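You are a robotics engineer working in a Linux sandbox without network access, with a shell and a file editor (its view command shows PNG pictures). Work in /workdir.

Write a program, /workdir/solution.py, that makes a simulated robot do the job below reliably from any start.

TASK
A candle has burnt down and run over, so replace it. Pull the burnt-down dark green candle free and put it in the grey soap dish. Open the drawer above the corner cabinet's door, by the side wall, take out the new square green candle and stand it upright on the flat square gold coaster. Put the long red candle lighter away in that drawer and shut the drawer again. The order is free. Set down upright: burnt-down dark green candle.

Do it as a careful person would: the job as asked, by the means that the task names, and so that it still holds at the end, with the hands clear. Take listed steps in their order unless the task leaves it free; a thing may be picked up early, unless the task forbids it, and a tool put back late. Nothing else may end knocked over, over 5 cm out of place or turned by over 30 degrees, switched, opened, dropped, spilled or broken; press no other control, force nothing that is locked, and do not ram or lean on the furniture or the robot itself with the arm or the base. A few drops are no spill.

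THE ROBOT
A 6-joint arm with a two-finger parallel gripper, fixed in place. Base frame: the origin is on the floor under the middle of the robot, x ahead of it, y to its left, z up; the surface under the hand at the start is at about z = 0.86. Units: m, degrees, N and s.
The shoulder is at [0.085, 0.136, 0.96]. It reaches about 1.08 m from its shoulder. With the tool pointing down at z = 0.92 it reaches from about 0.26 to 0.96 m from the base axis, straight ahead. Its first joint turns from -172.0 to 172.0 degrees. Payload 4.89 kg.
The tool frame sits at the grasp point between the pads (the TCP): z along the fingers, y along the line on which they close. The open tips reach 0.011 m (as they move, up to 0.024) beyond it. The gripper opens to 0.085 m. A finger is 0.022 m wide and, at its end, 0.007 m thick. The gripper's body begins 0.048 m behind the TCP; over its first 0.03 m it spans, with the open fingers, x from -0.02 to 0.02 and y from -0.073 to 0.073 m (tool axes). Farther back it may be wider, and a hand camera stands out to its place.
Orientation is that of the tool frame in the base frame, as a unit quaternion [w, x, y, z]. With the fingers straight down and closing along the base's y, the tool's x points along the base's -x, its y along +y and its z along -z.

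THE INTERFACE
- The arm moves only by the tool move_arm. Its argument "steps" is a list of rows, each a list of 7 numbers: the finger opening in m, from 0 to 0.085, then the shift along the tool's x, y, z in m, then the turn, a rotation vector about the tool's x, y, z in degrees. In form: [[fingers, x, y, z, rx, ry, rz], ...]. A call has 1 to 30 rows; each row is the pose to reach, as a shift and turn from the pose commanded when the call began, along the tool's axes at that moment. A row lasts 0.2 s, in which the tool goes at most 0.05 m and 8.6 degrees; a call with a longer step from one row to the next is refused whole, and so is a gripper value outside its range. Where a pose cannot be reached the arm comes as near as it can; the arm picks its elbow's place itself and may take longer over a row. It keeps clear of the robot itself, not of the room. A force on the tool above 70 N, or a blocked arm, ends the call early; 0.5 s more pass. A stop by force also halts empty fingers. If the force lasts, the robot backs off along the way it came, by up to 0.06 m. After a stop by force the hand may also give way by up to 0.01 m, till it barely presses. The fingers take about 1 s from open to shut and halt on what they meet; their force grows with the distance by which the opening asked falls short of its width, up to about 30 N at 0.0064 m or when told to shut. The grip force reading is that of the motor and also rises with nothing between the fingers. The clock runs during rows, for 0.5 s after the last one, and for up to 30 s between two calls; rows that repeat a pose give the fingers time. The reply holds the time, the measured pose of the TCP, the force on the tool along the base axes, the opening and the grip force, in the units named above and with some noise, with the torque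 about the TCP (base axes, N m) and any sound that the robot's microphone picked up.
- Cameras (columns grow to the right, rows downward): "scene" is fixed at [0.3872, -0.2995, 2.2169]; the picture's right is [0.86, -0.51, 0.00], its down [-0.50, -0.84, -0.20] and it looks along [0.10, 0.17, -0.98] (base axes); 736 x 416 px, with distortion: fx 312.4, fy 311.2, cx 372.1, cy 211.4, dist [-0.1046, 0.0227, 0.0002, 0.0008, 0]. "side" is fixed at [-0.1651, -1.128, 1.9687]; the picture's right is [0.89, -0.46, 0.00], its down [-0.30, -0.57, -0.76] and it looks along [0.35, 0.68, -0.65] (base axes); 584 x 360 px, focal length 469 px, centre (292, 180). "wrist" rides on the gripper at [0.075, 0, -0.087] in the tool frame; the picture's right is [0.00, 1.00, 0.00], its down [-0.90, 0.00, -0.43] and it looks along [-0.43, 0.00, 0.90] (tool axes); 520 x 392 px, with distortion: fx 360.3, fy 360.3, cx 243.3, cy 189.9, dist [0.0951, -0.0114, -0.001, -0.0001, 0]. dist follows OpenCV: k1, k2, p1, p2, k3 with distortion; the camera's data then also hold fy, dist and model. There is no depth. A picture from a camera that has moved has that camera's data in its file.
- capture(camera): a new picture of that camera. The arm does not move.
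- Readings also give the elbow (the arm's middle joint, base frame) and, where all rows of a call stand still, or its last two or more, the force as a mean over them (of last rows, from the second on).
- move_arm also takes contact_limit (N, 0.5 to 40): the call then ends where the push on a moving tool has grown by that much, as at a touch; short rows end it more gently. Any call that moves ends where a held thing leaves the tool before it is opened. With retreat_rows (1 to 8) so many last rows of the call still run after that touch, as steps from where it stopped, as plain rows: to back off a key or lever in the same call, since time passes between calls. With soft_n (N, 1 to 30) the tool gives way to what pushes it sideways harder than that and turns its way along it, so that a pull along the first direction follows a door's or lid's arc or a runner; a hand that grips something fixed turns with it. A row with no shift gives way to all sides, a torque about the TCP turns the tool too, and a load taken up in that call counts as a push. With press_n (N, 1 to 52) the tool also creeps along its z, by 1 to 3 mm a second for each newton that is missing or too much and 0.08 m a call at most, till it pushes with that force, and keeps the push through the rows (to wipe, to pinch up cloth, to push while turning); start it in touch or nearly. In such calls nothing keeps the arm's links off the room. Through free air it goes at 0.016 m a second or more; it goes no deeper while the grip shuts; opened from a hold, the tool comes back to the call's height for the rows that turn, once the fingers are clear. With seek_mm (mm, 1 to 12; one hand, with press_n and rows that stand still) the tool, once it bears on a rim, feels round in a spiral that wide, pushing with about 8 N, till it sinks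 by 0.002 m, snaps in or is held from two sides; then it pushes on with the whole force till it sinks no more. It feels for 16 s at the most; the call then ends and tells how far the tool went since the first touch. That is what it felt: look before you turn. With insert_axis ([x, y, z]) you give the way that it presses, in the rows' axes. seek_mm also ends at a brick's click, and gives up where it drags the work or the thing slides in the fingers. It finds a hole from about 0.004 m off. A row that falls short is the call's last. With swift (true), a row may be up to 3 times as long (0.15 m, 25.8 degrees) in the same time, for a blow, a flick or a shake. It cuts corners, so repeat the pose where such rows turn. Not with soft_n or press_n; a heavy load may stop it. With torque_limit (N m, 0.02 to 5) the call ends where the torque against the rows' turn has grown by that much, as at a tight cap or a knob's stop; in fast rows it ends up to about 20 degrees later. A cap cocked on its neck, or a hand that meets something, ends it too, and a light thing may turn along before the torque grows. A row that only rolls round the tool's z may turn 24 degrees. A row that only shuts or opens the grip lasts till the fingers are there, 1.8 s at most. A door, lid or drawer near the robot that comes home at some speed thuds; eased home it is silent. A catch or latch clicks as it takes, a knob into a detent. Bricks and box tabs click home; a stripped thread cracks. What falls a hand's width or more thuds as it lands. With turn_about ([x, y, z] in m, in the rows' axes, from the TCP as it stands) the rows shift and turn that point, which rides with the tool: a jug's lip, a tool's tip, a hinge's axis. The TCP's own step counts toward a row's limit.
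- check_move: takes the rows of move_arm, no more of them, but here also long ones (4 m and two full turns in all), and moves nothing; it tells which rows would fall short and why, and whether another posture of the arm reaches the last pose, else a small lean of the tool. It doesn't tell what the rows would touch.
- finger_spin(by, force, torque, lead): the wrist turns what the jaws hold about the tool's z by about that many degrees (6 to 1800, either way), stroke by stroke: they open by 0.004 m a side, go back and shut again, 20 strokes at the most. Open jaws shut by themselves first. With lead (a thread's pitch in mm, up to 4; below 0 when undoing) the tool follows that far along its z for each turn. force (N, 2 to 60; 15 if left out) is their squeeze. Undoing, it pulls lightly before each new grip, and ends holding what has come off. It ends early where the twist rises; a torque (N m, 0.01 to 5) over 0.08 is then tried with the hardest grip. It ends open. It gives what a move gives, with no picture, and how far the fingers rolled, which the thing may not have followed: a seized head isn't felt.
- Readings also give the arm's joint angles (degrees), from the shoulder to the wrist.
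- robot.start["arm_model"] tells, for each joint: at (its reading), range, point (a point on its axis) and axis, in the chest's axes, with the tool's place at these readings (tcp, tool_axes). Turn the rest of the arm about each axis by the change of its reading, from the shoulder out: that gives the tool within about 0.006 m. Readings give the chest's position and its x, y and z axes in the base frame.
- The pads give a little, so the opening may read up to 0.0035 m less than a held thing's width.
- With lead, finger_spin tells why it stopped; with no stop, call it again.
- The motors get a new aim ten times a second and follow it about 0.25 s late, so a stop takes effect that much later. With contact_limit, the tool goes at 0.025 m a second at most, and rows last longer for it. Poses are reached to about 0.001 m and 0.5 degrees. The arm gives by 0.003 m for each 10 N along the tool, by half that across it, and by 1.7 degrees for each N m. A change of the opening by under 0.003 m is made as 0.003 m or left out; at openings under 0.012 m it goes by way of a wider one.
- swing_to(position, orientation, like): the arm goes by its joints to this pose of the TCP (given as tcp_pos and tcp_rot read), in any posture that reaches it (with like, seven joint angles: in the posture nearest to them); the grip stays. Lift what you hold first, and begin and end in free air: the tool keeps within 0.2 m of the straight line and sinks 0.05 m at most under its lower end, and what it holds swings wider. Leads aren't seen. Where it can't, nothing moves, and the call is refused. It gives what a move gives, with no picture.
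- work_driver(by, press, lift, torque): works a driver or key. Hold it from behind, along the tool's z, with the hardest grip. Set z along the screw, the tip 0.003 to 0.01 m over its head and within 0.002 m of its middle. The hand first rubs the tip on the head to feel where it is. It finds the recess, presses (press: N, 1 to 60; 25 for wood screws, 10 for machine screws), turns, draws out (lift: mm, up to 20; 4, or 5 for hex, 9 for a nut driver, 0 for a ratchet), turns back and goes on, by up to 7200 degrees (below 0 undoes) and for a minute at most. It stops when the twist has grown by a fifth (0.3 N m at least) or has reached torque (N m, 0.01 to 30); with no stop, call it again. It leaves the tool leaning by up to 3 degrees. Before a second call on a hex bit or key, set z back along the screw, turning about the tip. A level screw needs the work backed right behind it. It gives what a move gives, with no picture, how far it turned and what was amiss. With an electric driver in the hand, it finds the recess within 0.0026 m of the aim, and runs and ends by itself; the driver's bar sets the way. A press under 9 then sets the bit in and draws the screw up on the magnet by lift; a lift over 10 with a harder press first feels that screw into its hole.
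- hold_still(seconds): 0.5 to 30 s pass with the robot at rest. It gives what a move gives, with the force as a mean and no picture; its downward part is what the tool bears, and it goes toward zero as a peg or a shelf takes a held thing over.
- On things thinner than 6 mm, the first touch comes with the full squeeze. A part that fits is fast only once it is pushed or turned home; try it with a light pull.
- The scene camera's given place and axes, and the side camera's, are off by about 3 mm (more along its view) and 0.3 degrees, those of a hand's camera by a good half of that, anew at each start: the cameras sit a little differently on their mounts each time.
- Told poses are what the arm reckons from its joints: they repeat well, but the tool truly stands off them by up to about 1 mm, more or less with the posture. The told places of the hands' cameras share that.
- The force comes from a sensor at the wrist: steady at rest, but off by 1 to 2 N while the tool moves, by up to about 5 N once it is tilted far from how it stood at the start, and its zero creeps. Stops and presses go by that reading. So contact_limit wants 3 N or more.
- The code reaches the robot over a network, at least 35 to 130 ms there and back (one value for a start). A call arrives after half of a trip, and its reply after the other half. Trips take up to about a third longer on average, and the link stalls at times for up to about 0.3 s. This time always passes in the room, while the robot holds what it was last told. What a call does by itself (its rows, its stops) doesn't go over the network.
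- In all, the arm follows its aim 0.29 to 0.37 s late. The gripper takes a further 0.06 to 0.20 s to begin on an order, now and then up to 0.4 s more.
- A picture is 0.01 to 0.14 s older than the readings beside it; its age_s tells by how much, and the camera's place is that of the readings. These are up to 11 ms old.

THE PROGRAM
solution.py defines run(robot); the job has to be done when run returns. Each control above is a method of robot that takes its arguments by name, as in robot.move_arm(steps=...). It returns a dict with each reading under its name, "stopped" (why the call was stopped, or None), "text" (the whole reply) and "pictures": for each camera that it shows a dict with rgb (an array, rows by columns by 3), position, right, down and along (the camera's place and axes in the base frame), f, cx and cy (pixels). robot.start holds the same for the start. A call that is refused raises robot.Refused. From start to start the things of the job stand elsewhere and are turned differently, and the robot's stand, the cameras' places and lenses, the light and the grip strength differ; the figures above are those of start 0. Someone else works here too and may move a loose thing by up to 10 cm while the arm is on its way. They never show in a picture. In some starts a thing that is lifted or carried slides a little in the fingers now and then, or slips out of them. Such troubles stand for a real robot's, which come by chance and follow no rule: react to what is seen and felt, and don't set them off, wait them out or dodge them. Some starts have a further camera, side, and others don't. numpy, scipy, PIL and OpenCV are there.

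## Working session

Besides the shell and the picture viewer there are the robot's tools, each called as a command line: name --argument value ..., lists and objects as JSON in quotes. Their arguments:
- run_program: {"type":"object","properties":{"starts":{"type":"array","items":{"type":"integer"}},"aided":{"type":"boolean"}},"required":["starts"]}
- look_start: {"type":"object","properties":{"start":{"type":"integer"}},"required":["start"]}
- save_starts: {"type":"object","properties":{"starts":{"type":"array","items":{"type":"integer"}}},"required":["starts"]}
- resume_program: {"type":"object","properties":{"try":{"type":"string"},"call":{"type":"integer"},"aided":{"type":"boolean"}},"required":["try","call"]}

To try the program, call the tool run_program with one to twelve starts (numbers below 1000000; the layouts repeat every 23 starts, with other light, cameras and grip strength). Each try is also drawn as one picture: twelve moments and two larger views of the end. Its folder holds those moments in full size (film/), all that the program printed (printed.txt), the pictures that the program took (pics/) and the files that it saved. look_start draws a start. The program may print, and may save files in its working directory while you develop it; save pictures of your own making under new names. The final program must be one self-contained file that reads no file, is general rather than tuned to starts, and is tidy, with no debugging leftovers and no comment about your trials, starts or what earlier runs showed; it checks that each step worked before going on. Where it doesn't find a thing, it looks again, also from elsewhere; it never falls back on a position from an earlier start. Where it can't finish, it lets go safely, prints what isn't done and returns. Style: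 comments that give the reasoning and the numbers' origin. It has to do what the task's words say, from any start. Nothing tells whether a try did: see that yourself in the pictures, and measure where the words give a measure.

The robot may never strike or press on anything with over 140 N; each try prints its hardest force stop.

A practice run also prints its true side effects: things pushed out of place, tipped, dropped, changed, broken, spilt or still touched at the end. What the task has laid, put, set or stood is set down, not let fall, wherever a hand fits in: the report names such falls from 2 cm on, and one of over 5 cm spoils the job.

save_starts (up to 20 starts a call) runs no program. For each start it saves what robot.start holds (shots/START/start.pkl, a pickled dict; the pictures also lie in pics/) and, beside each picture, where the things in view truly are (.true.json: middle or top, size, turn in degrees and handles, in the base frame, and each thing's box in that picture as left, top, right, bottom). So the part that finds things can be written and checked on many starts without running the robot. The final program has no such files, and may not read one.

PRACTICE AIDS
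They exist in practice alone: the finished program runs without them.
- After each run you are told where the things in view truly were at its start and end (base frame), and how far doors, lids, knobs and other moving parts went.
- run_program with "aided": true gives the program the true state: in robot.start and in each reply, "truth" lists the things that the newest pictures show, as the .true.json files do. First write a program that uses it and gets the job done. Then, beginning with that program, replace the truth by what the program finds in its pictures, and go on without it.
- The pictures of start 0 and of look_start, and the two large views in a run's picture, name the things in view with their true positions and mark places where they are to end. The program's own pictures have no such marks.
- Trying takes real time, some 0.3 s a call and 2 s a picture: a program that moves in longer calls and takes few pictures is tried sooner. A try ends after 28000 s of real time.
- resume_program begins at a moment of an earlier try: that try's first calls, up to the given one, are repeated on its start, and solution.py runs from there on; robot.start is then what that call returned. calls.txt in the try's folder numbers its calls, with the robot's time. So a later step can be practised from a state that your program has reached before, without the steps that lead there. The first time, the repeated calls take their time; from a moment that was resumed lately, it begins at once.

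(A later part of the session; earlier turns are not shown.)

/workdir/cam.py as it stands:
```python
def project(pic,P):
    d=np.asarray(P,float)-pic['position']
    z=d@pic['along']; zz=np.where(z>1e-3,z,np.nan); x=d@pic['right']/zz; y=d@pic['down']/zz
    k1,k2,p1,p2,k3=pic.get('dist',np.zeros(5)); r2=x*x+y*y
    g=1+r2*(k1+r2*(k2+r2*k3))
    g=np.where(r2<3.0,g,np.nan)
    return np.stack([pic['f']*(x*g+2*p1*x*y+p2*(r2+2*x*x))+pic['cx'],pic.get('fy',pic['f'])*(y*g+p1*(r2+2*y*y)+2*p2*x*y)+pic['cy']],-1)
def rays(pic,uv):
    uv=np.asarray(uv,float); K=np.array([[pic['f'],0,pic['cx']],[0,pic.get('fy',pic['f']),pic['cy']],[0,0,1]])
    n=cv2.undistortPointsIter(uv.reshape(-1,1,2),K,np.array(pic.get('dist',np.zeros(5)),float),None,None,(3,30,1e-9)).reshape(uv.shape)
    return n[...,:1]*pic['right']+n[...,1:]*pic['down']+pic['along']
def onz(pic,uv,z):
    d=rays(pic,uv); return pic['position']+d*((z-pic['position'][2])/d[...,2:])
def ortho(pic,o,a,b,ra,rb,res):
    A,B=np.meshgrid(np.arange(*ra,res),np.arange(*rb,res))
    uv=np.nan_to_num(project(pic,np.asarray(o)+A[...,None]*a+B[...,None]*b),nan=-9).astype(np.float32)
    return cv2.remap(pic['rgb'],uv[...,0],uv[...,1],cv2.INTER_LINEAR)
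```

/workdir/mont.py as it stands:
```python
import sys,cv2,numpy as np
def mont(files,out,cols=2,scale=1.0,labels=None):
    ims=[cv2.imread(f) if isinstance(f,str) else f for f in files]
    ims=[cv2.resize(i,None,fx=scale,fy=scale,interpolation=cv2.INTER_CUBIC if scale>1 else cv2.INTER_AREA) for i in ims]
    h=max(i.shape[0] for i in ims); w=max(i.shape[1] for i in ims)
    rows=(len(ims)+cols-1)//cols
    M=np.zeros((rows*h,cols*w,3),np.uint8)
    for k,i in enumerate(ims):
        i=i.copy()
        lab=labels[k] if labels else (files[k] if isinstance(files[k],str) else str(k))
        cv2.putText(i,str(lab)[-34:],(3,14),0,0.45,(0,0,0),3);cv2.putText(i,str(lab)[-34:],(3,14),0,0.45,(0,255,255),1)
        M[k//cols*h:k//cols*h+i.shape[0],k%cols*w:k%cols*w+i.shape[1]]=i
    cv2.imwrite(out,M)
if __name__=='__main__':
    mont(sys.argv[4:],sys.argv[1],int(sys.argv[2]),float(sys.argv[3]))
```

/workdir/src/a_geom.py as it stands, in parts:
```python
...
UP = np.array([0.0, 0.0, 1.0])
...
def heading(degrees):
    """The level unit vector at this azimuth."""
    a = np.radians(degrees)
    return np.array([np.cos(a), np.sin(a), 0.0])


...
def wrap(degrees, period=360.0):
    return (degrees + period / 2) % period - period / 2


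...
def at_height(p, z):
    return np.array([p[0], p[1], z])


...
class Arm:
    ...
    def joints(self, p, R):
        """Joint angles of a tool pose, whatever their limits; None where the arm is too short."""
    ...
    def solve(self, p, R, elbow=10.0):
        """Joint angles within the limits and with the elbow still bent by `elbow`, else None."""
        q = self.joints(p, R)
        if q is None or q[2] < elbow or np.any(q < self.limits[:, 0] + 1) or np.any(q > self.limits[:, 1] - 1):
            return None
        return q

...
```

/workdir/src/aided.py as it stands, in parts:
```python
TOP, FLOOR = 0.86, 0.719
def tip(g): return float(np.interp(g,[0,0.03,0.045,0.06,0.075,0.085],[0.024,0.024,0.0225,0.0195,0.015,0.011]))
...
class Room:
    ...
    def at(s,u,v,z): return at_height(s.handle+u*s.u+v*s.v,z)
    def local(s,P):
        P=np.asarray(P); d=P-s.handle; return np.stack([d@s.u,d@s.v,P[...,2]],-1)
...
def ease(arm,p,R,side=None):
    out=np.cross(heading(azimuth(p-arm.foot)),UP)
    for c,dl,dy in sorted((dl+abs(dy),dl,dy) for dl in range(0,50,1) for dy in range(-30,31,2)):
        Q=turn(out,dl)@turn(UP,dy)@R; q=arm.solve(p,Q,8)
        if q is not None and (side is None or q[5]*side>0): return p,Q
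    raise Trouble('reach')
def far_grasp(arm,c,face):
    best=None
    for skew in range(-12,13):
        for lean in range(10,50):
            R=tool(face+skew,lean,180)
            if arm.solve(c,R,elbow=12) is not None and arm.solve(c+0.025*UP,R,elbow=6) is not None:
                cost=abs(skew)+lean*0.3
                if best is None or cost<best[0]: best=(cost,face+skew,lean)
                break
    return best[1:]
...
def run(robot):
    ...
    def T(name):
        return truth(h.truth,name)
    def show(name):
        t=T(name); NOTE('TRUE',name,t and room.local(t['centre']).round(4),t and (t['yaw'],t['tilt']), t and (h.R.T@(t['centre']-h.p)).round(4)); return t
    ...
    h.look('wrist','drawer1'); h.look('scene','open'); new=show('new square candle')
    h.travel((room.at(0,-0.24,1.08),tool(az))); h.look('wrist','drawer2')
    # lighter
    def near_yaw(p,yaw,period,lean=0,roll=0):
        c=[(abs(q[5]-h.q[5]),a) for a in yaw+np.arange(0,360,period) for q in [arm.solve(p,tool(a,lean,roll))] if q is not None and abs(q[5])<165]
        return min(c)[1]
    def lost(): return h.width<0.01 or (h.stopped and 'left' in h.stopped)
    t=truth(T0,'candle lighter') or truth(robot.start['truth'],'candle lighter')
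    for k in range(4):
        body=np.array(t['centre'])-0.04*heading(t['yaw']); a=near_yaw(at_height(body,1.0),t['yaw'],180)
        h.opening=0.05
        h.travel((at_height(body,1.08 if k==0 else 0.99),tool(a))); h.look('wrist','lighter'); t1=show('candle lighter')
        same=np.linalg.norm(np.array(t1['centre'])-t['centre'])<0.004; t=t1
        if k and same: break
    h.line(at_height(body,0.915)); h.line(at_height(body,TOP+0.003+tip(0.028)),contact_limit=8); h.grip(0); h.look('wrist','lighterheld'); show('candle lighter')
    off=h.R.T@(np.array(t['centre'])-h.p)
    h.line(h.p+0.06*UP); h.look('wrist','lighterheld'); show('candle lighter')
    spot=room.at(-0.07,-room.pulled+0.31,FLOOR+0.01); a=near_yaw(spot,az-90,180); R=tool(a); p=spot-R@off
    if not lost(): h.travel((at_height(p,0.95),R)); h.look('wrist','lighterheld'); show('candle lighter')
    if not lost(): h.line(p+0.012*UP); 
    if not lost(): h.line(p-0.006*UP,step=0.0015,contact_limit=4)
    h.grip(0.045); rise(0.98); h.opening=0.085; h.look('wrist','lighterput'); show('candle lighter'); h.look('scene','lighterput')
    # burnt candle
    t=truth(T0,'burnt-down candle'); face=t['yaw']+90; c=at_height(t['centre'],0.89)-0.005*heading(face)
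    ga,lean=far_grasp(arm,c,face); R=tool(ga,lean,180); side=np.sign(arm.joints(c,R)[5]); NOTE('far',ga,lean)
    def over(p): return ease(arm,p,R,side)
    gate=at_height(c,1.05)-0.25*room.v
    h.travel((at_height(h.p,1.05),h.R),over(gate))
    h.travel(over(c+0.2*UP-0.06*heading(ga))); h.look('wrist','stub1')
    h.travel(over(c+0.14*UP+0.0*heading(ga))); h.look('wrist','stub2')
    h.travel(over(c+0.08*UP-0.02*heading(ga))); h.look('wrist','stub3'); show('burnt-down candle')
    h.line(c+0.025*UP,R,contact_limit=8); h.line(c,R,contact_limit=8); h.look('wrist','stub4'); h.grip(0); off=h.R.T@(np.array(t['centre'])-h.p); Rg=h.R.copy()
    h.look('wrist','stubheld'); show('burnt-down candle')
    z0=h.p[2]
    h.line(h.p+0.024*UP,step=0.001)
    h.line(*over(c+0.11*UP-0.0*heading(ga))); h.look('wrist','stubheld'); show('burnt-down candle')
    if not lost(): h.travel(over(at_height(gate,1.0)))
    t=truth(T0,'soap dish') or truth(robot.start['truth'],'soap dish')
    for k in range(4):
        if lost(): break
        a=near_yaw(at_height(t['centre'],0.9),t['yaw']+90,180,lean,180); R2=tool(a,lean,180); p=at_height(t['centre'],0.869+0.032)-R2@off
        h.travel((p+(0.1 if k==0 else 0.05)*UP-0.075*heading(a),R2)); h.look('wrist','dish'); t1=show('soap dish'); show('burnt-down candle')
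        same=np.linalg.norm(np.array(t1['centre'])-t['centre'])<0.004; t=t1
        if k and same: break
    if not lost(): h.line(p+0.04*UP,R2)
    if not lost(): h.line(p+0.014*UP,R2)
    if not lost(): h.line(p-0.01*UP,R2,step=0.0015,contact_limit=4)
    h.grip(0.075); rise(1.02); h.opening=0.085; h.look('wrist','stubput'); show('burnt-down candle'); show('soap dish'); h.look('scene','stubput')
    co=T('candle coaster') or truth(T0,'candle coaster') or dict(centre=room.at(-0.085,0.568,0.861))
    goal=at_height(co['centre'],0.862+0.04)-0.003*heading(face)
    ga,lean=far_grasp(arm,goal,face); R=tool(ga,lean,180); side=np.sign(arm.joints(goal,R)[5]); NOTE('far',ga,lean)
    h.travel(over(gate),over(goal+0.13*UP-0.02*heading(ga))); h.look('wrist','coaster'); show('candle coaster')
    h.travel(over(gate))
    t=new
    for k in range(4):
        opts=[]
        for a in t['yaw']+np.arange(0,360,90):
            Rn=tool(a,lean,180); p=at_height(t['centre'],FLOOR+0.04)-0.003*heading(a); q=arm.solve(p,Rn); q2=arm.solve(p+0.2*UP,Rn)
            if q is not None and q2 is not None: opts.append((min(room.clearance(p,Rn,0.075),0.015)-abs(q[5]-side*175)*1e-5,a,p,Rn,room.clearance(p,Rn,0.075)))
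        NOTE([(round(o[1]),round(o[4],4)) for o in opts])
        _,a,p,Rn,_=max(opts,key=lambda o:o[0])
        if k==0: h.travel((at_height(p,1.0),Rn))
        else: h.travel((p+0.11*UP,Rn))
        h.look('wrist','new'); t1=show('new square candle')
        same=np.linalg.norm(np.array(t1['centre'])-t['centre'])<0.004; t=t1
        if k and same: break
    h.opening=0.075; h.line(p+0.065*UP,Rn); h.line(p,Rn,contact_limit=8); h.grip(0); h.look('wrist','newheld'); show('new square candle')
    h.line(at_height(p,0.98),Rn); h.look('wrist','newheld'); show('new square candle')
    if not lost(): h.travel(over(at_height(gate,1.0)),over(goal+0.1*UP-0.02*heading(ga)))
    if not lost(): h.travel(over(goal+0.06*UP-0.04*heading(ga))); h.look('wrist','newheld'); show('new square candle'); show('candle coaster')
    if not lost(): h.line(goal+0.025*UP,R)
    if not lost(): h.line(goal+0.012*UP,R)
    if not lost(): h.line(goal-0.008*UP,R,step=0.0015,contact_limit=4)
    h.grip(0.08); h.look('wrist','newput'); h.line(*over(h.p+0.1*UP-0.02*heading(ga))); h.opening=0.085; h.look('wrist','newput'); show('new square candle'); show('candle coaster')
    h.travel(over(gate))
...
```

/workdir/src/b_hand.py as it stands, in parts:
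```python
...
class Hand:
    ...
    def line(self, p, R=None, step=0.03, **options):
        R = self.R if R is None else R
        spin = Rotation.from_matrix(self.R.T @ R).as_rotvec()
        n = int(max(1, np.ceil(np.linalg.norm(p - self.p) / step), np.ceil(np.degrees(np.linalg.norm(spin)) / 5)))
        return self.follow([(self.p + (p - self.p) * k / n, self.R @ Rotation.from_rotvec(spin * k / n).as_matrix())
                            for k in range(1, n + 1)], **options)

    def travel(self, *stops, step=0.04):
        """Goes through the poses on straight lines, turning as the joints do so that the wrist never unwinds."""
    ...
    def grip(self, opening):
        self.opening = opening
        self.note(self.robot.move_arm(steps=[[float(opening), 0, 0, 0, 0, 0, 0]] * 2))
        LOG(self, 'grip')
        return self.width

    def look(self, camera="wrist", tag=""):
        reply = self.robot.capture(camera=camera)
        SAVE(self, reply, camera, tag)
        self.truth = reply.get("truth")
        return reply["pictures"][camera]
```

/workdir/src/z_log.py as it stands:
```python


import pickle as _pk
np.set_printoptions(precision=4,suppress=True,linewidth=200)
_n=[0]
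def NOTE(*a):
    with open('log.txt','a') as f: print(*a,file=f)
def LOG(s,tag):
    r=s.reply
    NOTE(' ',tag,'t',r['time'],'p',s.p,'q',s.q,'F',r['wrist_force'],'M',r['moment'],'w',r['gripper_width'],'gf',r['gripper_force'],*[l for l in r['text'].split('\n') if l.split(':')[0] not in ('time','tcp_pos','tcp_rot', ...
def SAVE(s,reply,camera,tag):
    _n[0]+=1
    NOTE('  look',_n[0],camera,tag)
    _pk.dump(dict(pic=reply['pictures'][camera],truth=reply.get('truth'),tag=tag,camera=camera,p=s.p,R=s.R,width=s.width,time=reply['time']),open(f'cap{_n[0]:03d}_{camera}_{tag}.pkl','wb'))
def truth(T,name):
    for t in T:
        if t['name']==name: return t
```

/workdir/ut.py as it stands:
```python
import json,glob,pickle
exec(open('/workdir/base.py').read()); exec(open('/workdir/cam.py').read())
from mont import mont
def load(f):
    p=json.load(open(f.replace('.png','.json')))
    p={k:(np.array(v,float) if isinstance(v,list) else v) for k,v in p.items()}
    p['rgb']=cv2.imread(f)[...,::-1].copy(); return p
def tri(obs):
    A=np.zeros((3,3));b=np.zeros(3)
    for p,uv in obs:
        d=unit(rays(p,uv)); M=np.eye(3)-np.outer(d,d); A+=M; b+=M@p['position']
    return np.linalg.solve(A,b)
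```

run_program --starts '[0,3]' --aided true

```text
start 0: the program crashed; ended at 0 s after 1 calls; force stops 0; side effects: none; picture: runs/008_start0/film.png
truly, at the start (base frame, m): burnt-down candle middle [0.938, 0.271, 0.894], turned -81.0 degrees; soap dish middle [0.537, -0.031, 0.872], turned 8.0 degrees; corner cabinet drawer middle [0.817, 0.032, 0.737], slid to 0.0 (shut 0.0, open 0.615); candle coaster middle [0.938, 0.273, 0.861], turned -81.0 degrees; candle lighter middle [0.327, 0.41, 0.87], turned 67.0 degrees; small dish middle [0.707, 0.149, 0.875], turned -45.0 degrees; plastic scraper middle [0.586, 0.254, 0.867], turned -41.0 degrees; bath oil cap middle [0.799, 0.247, 0.975], turned -80.0 degrees; soap pump middle [0.755, 0.301, 1.003], slid to -0.0 (shut 0.0, open 0.009); bath oil bottle middle [0.799, 0.247, 0.919], turned -80.0 degrees; mouthwash cap middle [0.732, 0.35, 0.97], turned -85.0 degrees; hand soap bottle middle [0.757, 0.301, 0.924], turned -72.0 degrees; hair dryer middle [0.923, 0.019, 0.883], turned -45.0 degrees; mouthwash bottle middle [0.732, 0.35, 0.918], turned -85.0 degrees
truly, at the end (base frame, m): burnt-down candle middle [0.938, 0.271, 0.894], turned -81.0 degrees; soap dish middle [0.537, -0.031, 0.872], turned 8.0 degrees; corner cabinet drawer middle [0.817, 0.032, 0.737], slid to 0.0 (shut 0.0, open 0.615); candle coaster middle [0.938, 0.273, 0.861], turned -81.0 degrees; candle lighter middle [0.327, 0.41, 0.87], turned 67.0 degrees; small dish middle [0.707, 0.149, 0.875], turned -45.0 degrees; plastic scraper middle [0.586, 0.254, 0.867], turned -41.0 degrees; bath oil cap middle [0.799, 0.247, 0.975], turned -80.0 degrees; soap pump middle [0.755, 0.301, 1.003], slid to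 -0.0 (shut 0.0, open 0.009); bath oil bottle middle [0.799, 0.247, 0.919], turned -80.0 degrees; mouthwash cap middle [0.732, 0.35, 0.97], turned -85.0 degrees; hand soap bottle middle [0.757, 0.301, 0.924], turned -72.0 degrees; hair dryer middle [0.923, 0.019, 0.883], turned -45.0 degrees; mouthwash bottle middle [0.732, 0.35, 0.918], turned -85.0 degrees
truly, parts that move: corner cabinet drawer slides from 0 (shut) to 615 (open) mm: 0 at the start, 0 to 0 on the way, 0 at the end; soap pump slides from 0 (shut) to 9 (open) mm: -0 at the start, -0 to -0 on the way, -0 at the end
Traceback (most recent call last):
  File "solution.py", line 243, in run
    h.look('scene','start')
    ~~~~~~^^^^^^^^^^^^^^^^^
  File "solution.py", line 174, in look
    SAVE(self, reply, camera, tag)
    ~~~~^^^^^^^^^^^^^^^^^^^^^^^^^^
  File "solution.py", line 190, in SAVE
    _pk.dump(dict(pic=reply['pictures'][camera],truth=reply.get('truth'),tag=tag,camera=camera,p=s.p,R=s.R,width=s.width,time=reply['time']),open(f'cap{_n[0]:03d}_{camera}_{tag}.pkl','wb'))
                                                                                                                              ~~~~~^^^^^^^^
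KeyError: 'time'

start 3: the program crashed; ended at 0 s after 1 calls; force stops 0; side effects: none; picture: runs/008_start3/film.png
truly, at the start (base frame, m): burnt-down candle middle [1.009, 0.412, 0.894], turned -81.0 degrees; soap dish middle [0.578, 0.303, 0.872], turned -87.0 degrees; corner cabinet drawer middle [0.887, 0.173, 0.737], slid to 0.0 (shut 0.0, open 0.615); candle coaster middle [1.008, 0.414, 0.861], turned -81.0 degrees; candle lighter middle [0.282, 0.52, 0.87], turned -157.0 degrees; vanity light switch middle [0.732, -0.378, 1.175], turned to 25.0 degrees (shut -25.0, open 25.0)
truly, at the end (base frame, m): burnt-down candle middle [1.009, 0.412, 0.894], turned -81.0 degrees; soap dish middle [0.578, 0.303, 0.872], turned -87.0 degrees; corner cabinet drawer middle [0.887, 0.173, 0.737], slid to 0.0 (shut 0.0, open 0.615); candle coaster middle [1.008, 0.414, 0.861], turned -81.0 degrees; candle lighter middle [0.282, 0.52, 0.87], turned -157.0 degrees; vanity light switch middle [0.732, -0.378, 1.175], turned to 25.0 degrees (shut -25.0, open 25.0)
truly, parts that move: corner cabinet drawer slides from 0 (shut) to 615 (open) mm: 0 at the start, 0 to 0 on the way, 0 at the end; vanity light switch turns from -25 (shut) to 25 (open) degrees: 25 at the start, 25 to 25 on the way, 25 at the end
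Traceback (most recent call last):
  File "solution.py", line 243, in run
    h.look('scene','start')
    ~~~~~~^^^^^^^^^^^^^^^^^
  File "solution.py", line 174, in look
    SAVE(self, reply, camera, tag)
    ~~~~^^^^^^^^^^^^^^^^^^^^^^^^^^
  File "solution.py", line 190, in SAVE
    _pk.dump(dict(pic=reply['pictures'][camera],truth=reply.get('truth'),tag=tag,camera=camera,p=s.p,R=s.R,width=s.width,time=reply['time']),open(f'cap{_n[0]:03d}_{camera}_{tag}.pkl','wb'))
                                                                                                                              ~~~~~^^^^^^^^
KeyError: 'time'
```

```bash
cd /workdir; sed -i "s/time=reply\['time'\]/time=s.reply['time']/" src/z_log.py; cat src/a_geom.py src/b_hand.py src/z_log.py src/aided.py > solution.py
cat > mock.py <<'E'
# kinematics-only stand-in for the robot, to catch crashes before a real try
import sys,pickle,json,glob,os,runpy,numpy as np
from scipy.spatial.transform import Rotation as Rot
os.makedirs('/tmp/mock',exist_ok=True); os.chdir('/tmp/mock'); os.system('rm -f /tmp/mock/*')
G=runpy.run_path('/workdir/solution.py')
class M:
    class Refused(Exception): pass
    def __init__(s,i):
        s.start=pickle.load(open(f'/workdir/shots/{i}/start.pkl','rb')); T={}
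        for f in glob.glob(f'/workdir/shots/{i}/pics/*.true.json'):
            for t in json.load(open(f))['things']: T[t['name']]=t
        d=T.get('corner cabinet drawer') or dict(handles=[[0.667,-0.047,0.756]],axis=[-.71,-.71,0])
        v=-np.array(d['axis']);u=np.array([v[1],-v[0],0])
        T['new square candle']=dict(name='new square candle',centre=np.array(d['handles'][0])+0.1*u-0.23*v,yaw=i*17.,tilt=0)
        s.T=list(T.values()); s.start['truth']=s.T; s.arm=G['Arm'](s.start); s.r=dict(s.start)
        w,x,y,z=s.start['tcp_rot']; s.p=np.array(s.start['tcp_pos']); s.R=Rot.from_quat([x,y,z,w]).as_matrix()
    def move_arm(s,steps,**k):
        p0,R0=s.p,s.R; assert len(steps)<=30
        for r in steps:
            p=p0+R0@r[1:4]; R=R0@Rot.from_rotvec(r[4:],degrees=True).as_matrix()
            assert np.linalg.norm(p-s.p)<0.05 and np.degrees(Rot.from_matrix(s.R.T@R).magnitude())<8.6,(p,s.p)
            q=s.arm.solve(p,R,2)
            if q is None: print('UNREACH',p,s.arm.joints(p,R)); q=s.q
            s.p,s.R,s.q=p,R,q
        x,y,z,w=Rot.from_matrix(s.R).as_quat()
        s.r.update(tcp_pos=list(s.p),tcp_rot=[w,x,y,z],gripper_width=r[0] or 0.03,text='',time=s.r['time']+0.2*len(steps)+0.5); s.r['joint angles']=[q[0],q[1],0,*q[2:]]
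        return dict(s.r)
    def capture(s,camera): return dict(pictures={camera:{}},truth=s.T)
for i in map(int,sys.argv[1:]):
    m=M(i)
    try: G['run'](m); print(i,'ok',m.r['time'])
    except Exception as e:
        import traceback; print(i,traceback.format_exc()[-600:])
E
python3 mock.py $(seq 0 22)
```

```text
0 ok 138.60000000000005
1 ok 131.90000000000006
2 ok 132.80000000000004
3 ok 130.50000000000003
4 ok 133.40000000000006
5 ok 130.20000000000005
6 ok 137.20000000000002
7 ok 139.00000000000006
8 ok 140.50000000000006
9 ok 130.70000000000005
10 ok 135.60000000000008
11 ok 141.40000000000006
12 ok 134.40000000000006
13 ok 135.80000000000007
14 ok 139.00000000000006
15 ok 133.80000000000004
16 ok 135.70000000000005
17 ok 143.70000000000005
18 ok 128.00000000000006
19 ok 132.90000000000006
20 ok 145.80000000000007
21 ok 136.30000000000007
22 ok 136.80000000000004
```

run_program --starts '[0,3]' --aided true

```text
start 0: the program ran to its end; ended at 170 s after 97 calls; force stops 0; side effects: none; picture: runs/009_start0/film.png
truly, at the start (base frame, m): burnt-down candle middle [0.938, 0.271, 0.894], turned -81.0 degrees; soap dish middle [0.537, -0.031, 0.872], turned 8.0 degrees; corner cabinet drawer middle [0.817, 0.032, 0.737], slid to 0.0 (shut 0.0, open 0.615); candle coaster middle [0.938, 0.273, 0.861], turned -81.0 degrees; candle lighter middle [0.327, 0.41, 0.87], turned 67.0 degrees; small dish middle [0.707, 0.149, 0.875], turned -45.0 degrees; plastic scraper middle [0.586, 0.254, 0.867], turned -41.0 degrees; bath oil cap middle [0.799, 0.247, 0.975], turned -80.0 degrees; soap pump middle [0.755, 0.301, 1.003], slid to -0.0 (shut 0.0, open 0.009); bath oil bottle middle [0.799, 0.247, 0.919], turned -80.0 degrees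; mouthwash cap middle [0.732, 0.35, 0.97], turned -85.0 degrees; hand soap bottle middle [0.757, 0.301, 0.924], turned -72.0 degrees; hair dryer middle [0.923, 0.019, 0.883], turned -45.0 degrees; mouthwash bottle middle [0.732, 0.35, 0.918], turned -85.0 degrees
truly, at the end (base frame, m): burnt-down candle middle [0.537, -0.03, 0.901], turned 4.0 degrees; soap dish middle [0.537, -0.031, 0.872], turned 8.0 degrees; corner cabinet drawer middle [0.817, 0.032, 0.737], slid to 0.0 (shut 0.0, open 0.615); new square candle middle [0.939, 0.273, 0.897], turned -176.0 degrees; candle lighter middle [0.262, 0.356, 0.87], turned 70.0 degrees; vanity light switch middle [0.661, -0.519, 1.175], turned to 25.0 degrees (shut -25.0, open 25.0)
truly, parts that move: corner cabinet drawer slides from 0 (shut) to 615 (open) mm: 0 at the start, 0 to 397.2 on the way, 0 at the end; soap pump slides from 0 (shut) to 9 (open) mm: -0 at the start, -0 to -0 on the way, -0 at the end; vanity light switch turns from -25 (shut) to 25 (open) degrees: 25 at the start, 25 to 25 on the way, 25 at the end; corner cabinet door turns from 0 (shut) to 108 (open) degrees: 0 at the start, 0 to 0 on the way, 0 at the end; top vanity drawer slides from 0 (shut) to 615 (open) mm: 0 at the start, 0 to 0 on the way, 0 at the end; lighter button slides from 0 (shut) to 5 (open) mm: -0 at the start, -0 to -0 on the way, -0 at the end; lighter safety slide slides from 0 (shut) to 10 (open) mm: 0 at the start, 0 to 0 on the way, 0 at the end; second vanity drawer slides from 0 (shut) to 615 (open) mm: 0 at the start, 0 to 0 on the way, 0 at the end

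start 3: the program ran to its end; ended at 197 s after 103 calls; force stops 0; side effects: none; picture: runs/009_start3/film.png
truly, at the start (base frame, m): burnt-down candle middle [1.009, 0.412, 0.894], turned -81.0 degrees; soap dish middle [0.578, 0.303, 0.872], turned -87.0 degrees; corner cabinet drawer middle [0.887, 0.173, 0.737], slid to 0.0 (shut 0.0, open 0.615); candle coaster middle [1.008, 0.414, 0.861], turned -81.0 degrees; candle lighter middle [0.282, 0.52, 0.87], turned -157.0 degrees; vanity light switch middle [0.732, -0.378, 1.175], turned to 25.0 degrees (shut -25.0, open 25.0)
truly, at the end (base frame, m): burnt-down candle middle [0.578, 0.303, 0.901], turned -88.0 degrees; soap dish middle [0.578, 0.303, 0.872], turned -87.0 degrees; corner cabinet drawer middle [0.887, 0.173, 0.737], slid to -0.0 (shut 0.0, open 0.615); new square candle middle [1.011, 0.415, 0.897], turned -81.0 degrees; candle coaster middle [1.008, 0.414, 0.861], turned -81.0 degrees; candle lighter middle [0.838, 0.223, 0.729], turned 135.0 degrees; vanity light switch middle [0.732, -0.378, 1.175], turned to 25.0 degrees (shut -25.0, open 25.0)
truly, parts that move: corner cabinet drawer slides from 0 (shut) to 615 (open) mm: 0 at the start, 0 to 397.7 on the way, -0 at the end; vanity light switch turns from -25 (shut) to 25 (open) degrees: 25 at the start, 25 to 25 on the way, 25 at the end; corner cabinet door turns from 0 (shut) to 108 (open) degrees: 0 at the start, 0 to 0 on the way, 0 at the end; lighter button slides from 0 (shut) to 5 (open) mm: -0 at the start, -0 to -0 on the way, -0 at the end; spray bottle trigger turns from 0 (shut) to 20 (open) degrees: -0 at the start, -0 to -0 on the way, -0 at the end; top vanity drawer slides from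 0 (shut) to 615 (open) mm: 0 at the start, 0 to 0 on the way, 0 at the end; lighter safety slide slides from 0 (shut) to 10 (open) mm: 0 at the start, 0 to 0 on the way, 0 at the end; second vanity drawer slides from 0 (shut) to 615 (open) mm: 0 at the start, 0 to 0 on the way, 0 at the end
```

```bash
cd /workdir; ls runs/009_start0 | head -50 | tr '\n' ' '; grep -v "^  move.*gf [0-9.]*$" runs/009_start0/log.txt | cut -c1-330 | sed -n 1,70p
```

```text
calls.txt cap001_scene_start.pkl cap002_scene_park.pkl cap003_wrist_handle1.pkl cap004_wrist_handle2.pkl cap005_wrist_drawer1.pkl cap006_scene_open.pkl cap007_wrist_drawer2.pkl cap008_wrist_lighter.pkl cap009_wrist_lighter.pkl cap010_wrist_lighterheld.pkl cap011_wrist_lighterheld.pkl cap012_wrist_lighterput.pkl cap013_scene_lighterput.pkl cap014_wrist_stub1.pkl cap015_wrist_stub2.pkl cap016_wrist_stub3.pkl cap017_wrist_stub4.pkl cap018_wrist_stubheld.pkl cap019_wrist_stubheld.pkl cap020_wrist_dish.pkl cap021_wrist_dish.pkl cap022_wrist_stubput.pkl cap023_scene_stubput.pkl cap024_wrist_coaster.pkl cap025_wrist_new.pkl cap026_wrist_new.pkl cap027_wrist_newheld.pkl cap028_wrist_newheld.pkl cap029_wrist_newheld.pkl cap030_wrist_newput.pkl cap031_wrist_newput.pkl cap032_scene_newput.pkl cap033_scene_end.pkl film film.png log.txt pics printed.txt solution.py   look 1 scene start
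  look 2 scene park
  look 3 wrist handle1
  look 4 wrist handle2
  grip t 16.1 p [ 0.5955 -0.189   0.7561] q [-55.1  48.  131.6 200.1  35.4  11.2] F [0.9, 0.0, 0.7] M [0.02, 0.4, -0.18] w 0.0111 gf 29.5
  grip t 23.1 p [ 0.3147 -0.4699  0.7561] q [-97.4  38.7 113.  114.7  42.4 -58.6] F [2.2, 0.9, 0.2] M [-0.09, 0.3, 0.07] w 0.0447 gf 0.1
  look 5 wrist drawer1
  look 6 scene open
TRUE new square candle [ 0.0919 -0.2404  0.754 ] (107.0, 0) [-0.1706 -0.04    0.3473]
  look 7 wrist drawer2
  look 8 wrist lighter
TRUE candle lighter [-0.6138  0.2333  0.87  ] (67.0, 0) [-0.0417 -0.0021  0.211 ]
  look 9 wrist lighter
TRUE candle lighter [-0.6138  0.2333  0.87  ] (67.0, 0) [-0.0388 -0.0005  0.1204]
  grip t 44.0 p [0.3111 0.3729 0.8867] q [ 38.7   4.2 126.5 130.8  90.  -28.3] F [0.1, 0.0, 0.2] M [0.02, 0.03, 0.02] w 0.0 gf 24.4
  look 10 wrist lighterheld
TRUE candle lighter [-0.6215  0.1492  0.87  ] (70.0, 0) [0.0348 0.0386 0.0166]
  look 11 wrist lighterheld
TRUE candle lighter [-0.6215  0.1492  0.87  ] (70.0, 0) [0.0355 0.0386 0.0763]
  grip t 47.4 p [0.3112 0.3735 0.9466] q [ 38.7  -1.4 121.5 120.3  90.  -28.3] F [0.1, -0.1, -0.4] M [0.03, 0.02, -0.01] w 0.0444 gf 0.0
  look 12 wrist lighterput
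TRUE candle lighter [-0.6215  0.1492  0.87  ] (70.0, 0) [0.0354 0.0388 0.1098]
  look 13 scene lighterput
far 15.0 10
  look 14 wrist stub1
  look 15 wrist stub2
  look 16 wrist stub3
TRUE burnt-down candle [-0.0834  0.5671  0.894 ] (-81.0, 0) [0.0107 0.0008 0.0788]
  look 17 wrist stub4
  grip t 69.3 p [0.9332 0.2712 0.8907] q [  8.5  62.   34.9 106.6  89.  173.6] F [0.3, 0.6, 2.6] M [0.03, 0.06, -0.01] w 0.0624 gf 30.1
  look 18 wrist stubheld
TRUE burnt-down candle [-0.0834  0.5671  0.894 ] (-81.0, 0) [ 0.0051  0.0015 -0.0025]
  look 19 wrist stubheld
TRUE burnt-down candle [-0.0827  0.5664  1.002 ] (-79.0, 2) [ 0.0055  0.0019 -0.0008]
  look 20 wrist dish
TRUE soap dish [-0.1534  0.07    0.872 ] (8.0, 0) [0.0561 0.001  0.1372]
TRUE burnt-down candle [-0.0948  0.0255  1.    ] (3.0, 1) [ 0.0059  0.0019 -0.0017]
  look 21 wrist dish
TRUE soap dish [-0.1534  0.07    0.872 ] (8.0, 0) [0.0649 0.0027 0.088 ]
TRUE burnt-down candle [-0.094   0.0262  0.95  ] (4.0, 2) [ 0.0056  0.0027 -0.0016]
  move t 89.2 p [ 0.5359 -0.0357  0.8993] q [-25.1   7.4 119.2 121.2  81.5  56.7] F [0.1, -0.8, -0.2] M [0.12, -0.02, 0.03] w 0.0612 gf 27.0 stopped in row 12: the force on the tool changed by as much as was asked; the commanded pose now lies on the row's line, as far along as the tool got
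  grip t 90.7 p [ 0.5359 -0.0357  0.8993] q [-25.1   7.4 119.2 121.2  81.5  56.7] F [0.3, -0.7, -0.5] M [0.13, 0.03, 0.03] w 0.0753 gf 0.0
  look 22 wrist stubput
TRUE burnt-down candle [-0.1541  0.0707  0.901 ] (4.0, 0) [-0.0159  0.0007  0.1183]
TRUE soap dish [-0.1534  0.07    0.872 ] (8.0, 0) [-0.0219  0.0005  0.1467]
  look 23 scene stubput
far 3.0 10
  look 24 wrist coaster
TRUE candle coaster [-0.0849  0.5685  0.861 ] (-81.0, 0) [-0.0057  0.001   0.1731]
[(107, np.float64(0.0192)), (197, np.float64(0.0456)), (287, np.float64(0.0277)), (377, np.float64(0.0341))]
  look 25 wrist new
TRUE new square candle [ 0.0919 -0.2404  0.754 ] (107.0, 0) [-0.0382  0.0021  0.2408]
[(107, np.float64(0.0192)), (197, np.float64(0.0456)), (287, np.float64(0.0277)), (377, np.float64(0.0341))]
  look 26 wrist new
TRUE new square candle [ 0.0919 -0.2404  0.754 ] (107.0, 0) [-0.0166 -0.0009  0.114 ]
  grip t 118.9 p [ 0.4898 -0.4216  0.7587] q [ -56.    34.4  112.9  156.6   93.1 -163. ] F [-0.1, 0.2, 0.9] M [0.01, 0.03, 0.0] w 0.0621 gf 28.5
  look 27 wrist newheld
TRUE new square candle [ 0.0919 -0.2404  0.754 ] (107.0, 0) [ 0.0018 -0.0005  0.0051]
  look 28 wrist newheld
TRUE new square candle [ 0.0912 -0.2397  0.976 ] (107.0, 0) [ 0.002  -0.      0.0044]
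  look 29 wrist newheld
TRUE new square candle [-0.111   0.5395  0.957 ] (-177.0, 1) [ 0.0023 -0.0004  0.0055]
TRUE candle coaster [-0.0849  0.5685  0.861 ] (-81.0, 0) [ 0.0237 -0.0003  0.1069]
  move t 133.4 p [0.9354 0.2728 0.9017] q [   9.2   62.6   32.2  104.6   91.2 -174.2] F [0.2, -0.1, -1.2] M [-0.02, 0.06, 0.03] w 0.0621 gf 27.5 stopped in row 12: the force on the tool changed by as much as was asked; the commanded pose now lies on the row's line, as far along as the tool got
  grip t 135.0 p [0.9354 0.2729 0.9017] q [   9.2   62.6   32.2  104.6   91.1 -174.2] F [-0.1, 0.0, 0.2] M [0.01, 0.02, 0.02] w 0.0807 gf 0.1
  look 30 wrist newput
  look 31 wrist newput
TRUE new square candle [-0.0841  0.5692  0.897 ] (-176.0, 0) [0.0049 0.0003 0.1074]
TRUE candle coaster [-0.0849  0.5685  0.861 ] (-81.0, 0) [-0.0025  0.0004  0.1426]
  look 32 scene newput
```

```bash
cd /workdir; cat >> ut.py <<'E'
def caps(run,pat='*'):
    return [pickle.load(open(f,'rb'))|{'file':f} for f in sorted(glob.glob(f'/workdir/runs/{run}/cap*{pat}.pkl'))]
def sheet(C,out='v/a.png',cols=4,scale=0.7):
    mont([c['pic']['rgb'][...,::-1] for c in C],out,cols,scale,[c['file'].split('runs/')[1].replace('start','s').replace('cap','').replace('_wrist','')[:-4] for c in C])
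E
python3 - <<'E'
from ut import *
C=[c for c in caps('009_start3') if c['camera']=='wrist']
print([c['tag'] for c in C])
sheet([C[i] for i in (2,5,6,9,10,11,12,16,17,18,19,20,21,23,24,25)],cols=4,scale=0.75)
E
```

```text
['handle1', 'handle2', 'drawer1', 'drawer2', 'lighter', 'lighter', 'lighterheld', 'lighterheld', 'lighterheld', 'lighterput', 'stub1', 'stub2', 'stub3', 'stub4', 'stubheld', 'stubheld', 'dish', 'dish', 'stubput', 'coaster', 'new', 'new', 'newheld', 'newheld', 'newheld', 'newput', 'newput']
```

View /workdir/v/a.png

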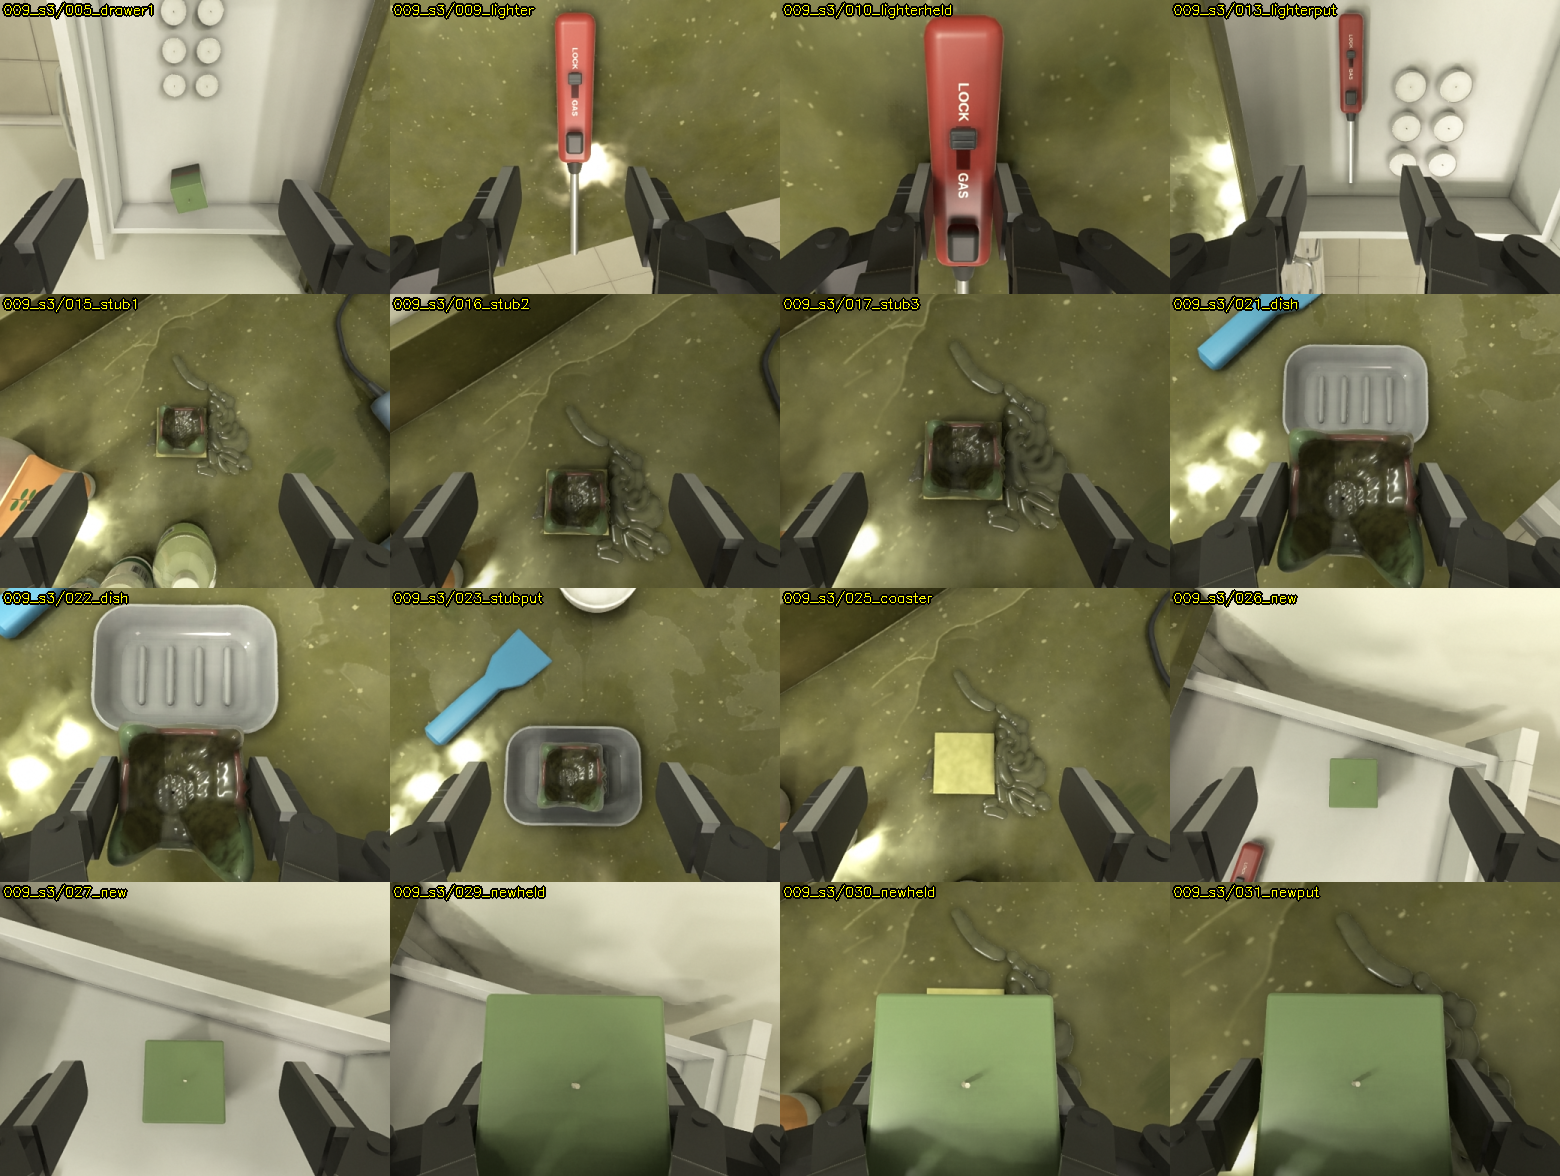

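```bash
cd /workdir; python3 - <<'E'
s=open('src/aided.py').read()
def indent(a,b,head,tail):
    global s
    i=s.index(a); j=s.index(b,i)
    body=''.join('    '+l if l.strip() else l for l in s[i:j].splitlines(True))
    s=s[:i]+head+body+tail+s[j:]
indent("    for k in range(4):\n        body=","    # burnt candle","    for attempt in range(3):\n","        t=T('candle lighter')\n        if t is None or t['centre'][2]<0.8: break\n        print('retry lighter',room.local(t['centre']),t['tilt'])\n")
s=s.replace("    t=truth(T0,'burnt-down candle'); face=t['yaw']+90; c=at_height(t['centre'],0.89)-0.005*heading(face)\n","    t=truth(T0,'burnt-down candle'); face0=t['yaw']+90\n    face=face0+wrap(t['yaw']-face0,90); c=at_height(t['centre'],0.89)-0.005*heading(face)\n")
indent("    face=face0+wrap","    co=T('candle coaster')","    for attempt in range(3):\n","        t=T('burnt-down candle'); dd=T('soap dish') or truth(T0,'soap dish')\n        if t is None or np.linalg.norm(np.array(t['centre'][:2])-dd['centre'][:2])<0.02: break\n        print('retry stub',room.local(t['centre']),t['tilt'])\n        if t['tilt']>20: break\n    face=face0\n")
s=s.replace("    gate=at_height(c,1.05)-0.25*room.v","    gate=room.at(-0.07,0.3,1.05)")
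s=s.replace("for skew in range(-12,13):","for skew in range(-20,21):")
indent("    for k in range(4):\n        opts=[]","    h.travel(over(gate))\n    h.opening=0.045","    for attempt in range(3):\n","        h.look('scene','newput'); t=T('new square candle')\n        if t is None or np.linalg.norm(np.array(t['centre'][:2])-goal[:2])<0.015: break\n        print('retry new',room.local(t['centre']),t['tilt'])\n        if t['tilt']>20: break\n        h.travel(over(gate))\n")
s=s.replace("at_height(t['centre'],FLOOR+0.04)-0.003","np.array(t['centre'])+0.005*UP-0.003").replace("h.travel((at_height(p,1.0),Rn))","h.travel(ease(arm,at_height(p,1.0),Rn))")
s=s.replace("h.opening=0.075; h.line(p+0.065*UP,Rn); h.line(p,Rn,contact_limit=8); h.grip(0)","h.opening=0.08; h.line(p+0.06*UP,Rn); h.look('wrist','new'); show('new square candle'); h.line(p,Rn,contact_limit=8); h.look('wrist','new'); show('new square candle'); h.grip(0)")
s=s.replace("h.line(at_height(body,0.915)); h.line(at_height(body,TOP+0.003+tip(0.028)),contact_limit=8); h.grip(0)","h.line(at_height(body,0.93)); h.look('wrist','lighter'); show('candle lighter'); h.line(at_height(body,TOP+0.003+tip(0.028)),contact_limit=8); h.look('wrist','lighter'); show('candle lighter'); h.grip(0)")
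s=s.replace("def lost(): return h.width<0.01 or (h.stopped and 'left' in h.stopped)","def lost():\n        if h.stopped and 'changed by as much' not in h.stopped: print('STOP',h.reply['time'],h.stopped[:60]); h.grip(0)\n        return h.width<0.01")
s=s.replace("spot=room.at(-0.07,-room.pulled+0.31,FLOOR+0.01)","spot=room.at(-0.04,-room.pulled+0.315,FLOOR+0.01)")
s=s.replace("h.line(h.p+0.024*UP,step=0.001)","\n        for k in range(8): h.line(h.p+0.003*UP,step=0.001)")
s=s.replace("if not lost(): h.line(p+0.04*UP,R2)","if not lost(): h.line(p+0.04*UP,R2); h.look('wrist','dish'); show('soap dish'); show('burnt-down candle')")
open('src/aided.py','w').write(s)
E
cat src/a_geom.py src/b_hand.py src/z_log.py src/aided.py > solution.py; python3 mock.py 0 2>&1 | tail -12
```

```text
retry lighter [-0.6138  0.2333  0.87  ] 0
retry lighter [-0.6138  0.2333  0.87  ] 0
retry lighter [-0.6138  0.2333  0.87  ] 0
retry stub [-0.0834  0.5671  0.894 ] 0
retry stub [-0.0834  0.5671  0.894 ] 0
retry stub [-0.0834  0.5671  0.894 ] 0
retry new [ 0.1004 -0.2309  0.756 ] 0
retry new [ 0.1004 -0.2309  0.756 ] 0
retry new [ 0.1004 -0.2309  0.756 ] 0
0 ok 303.00000000000006
```

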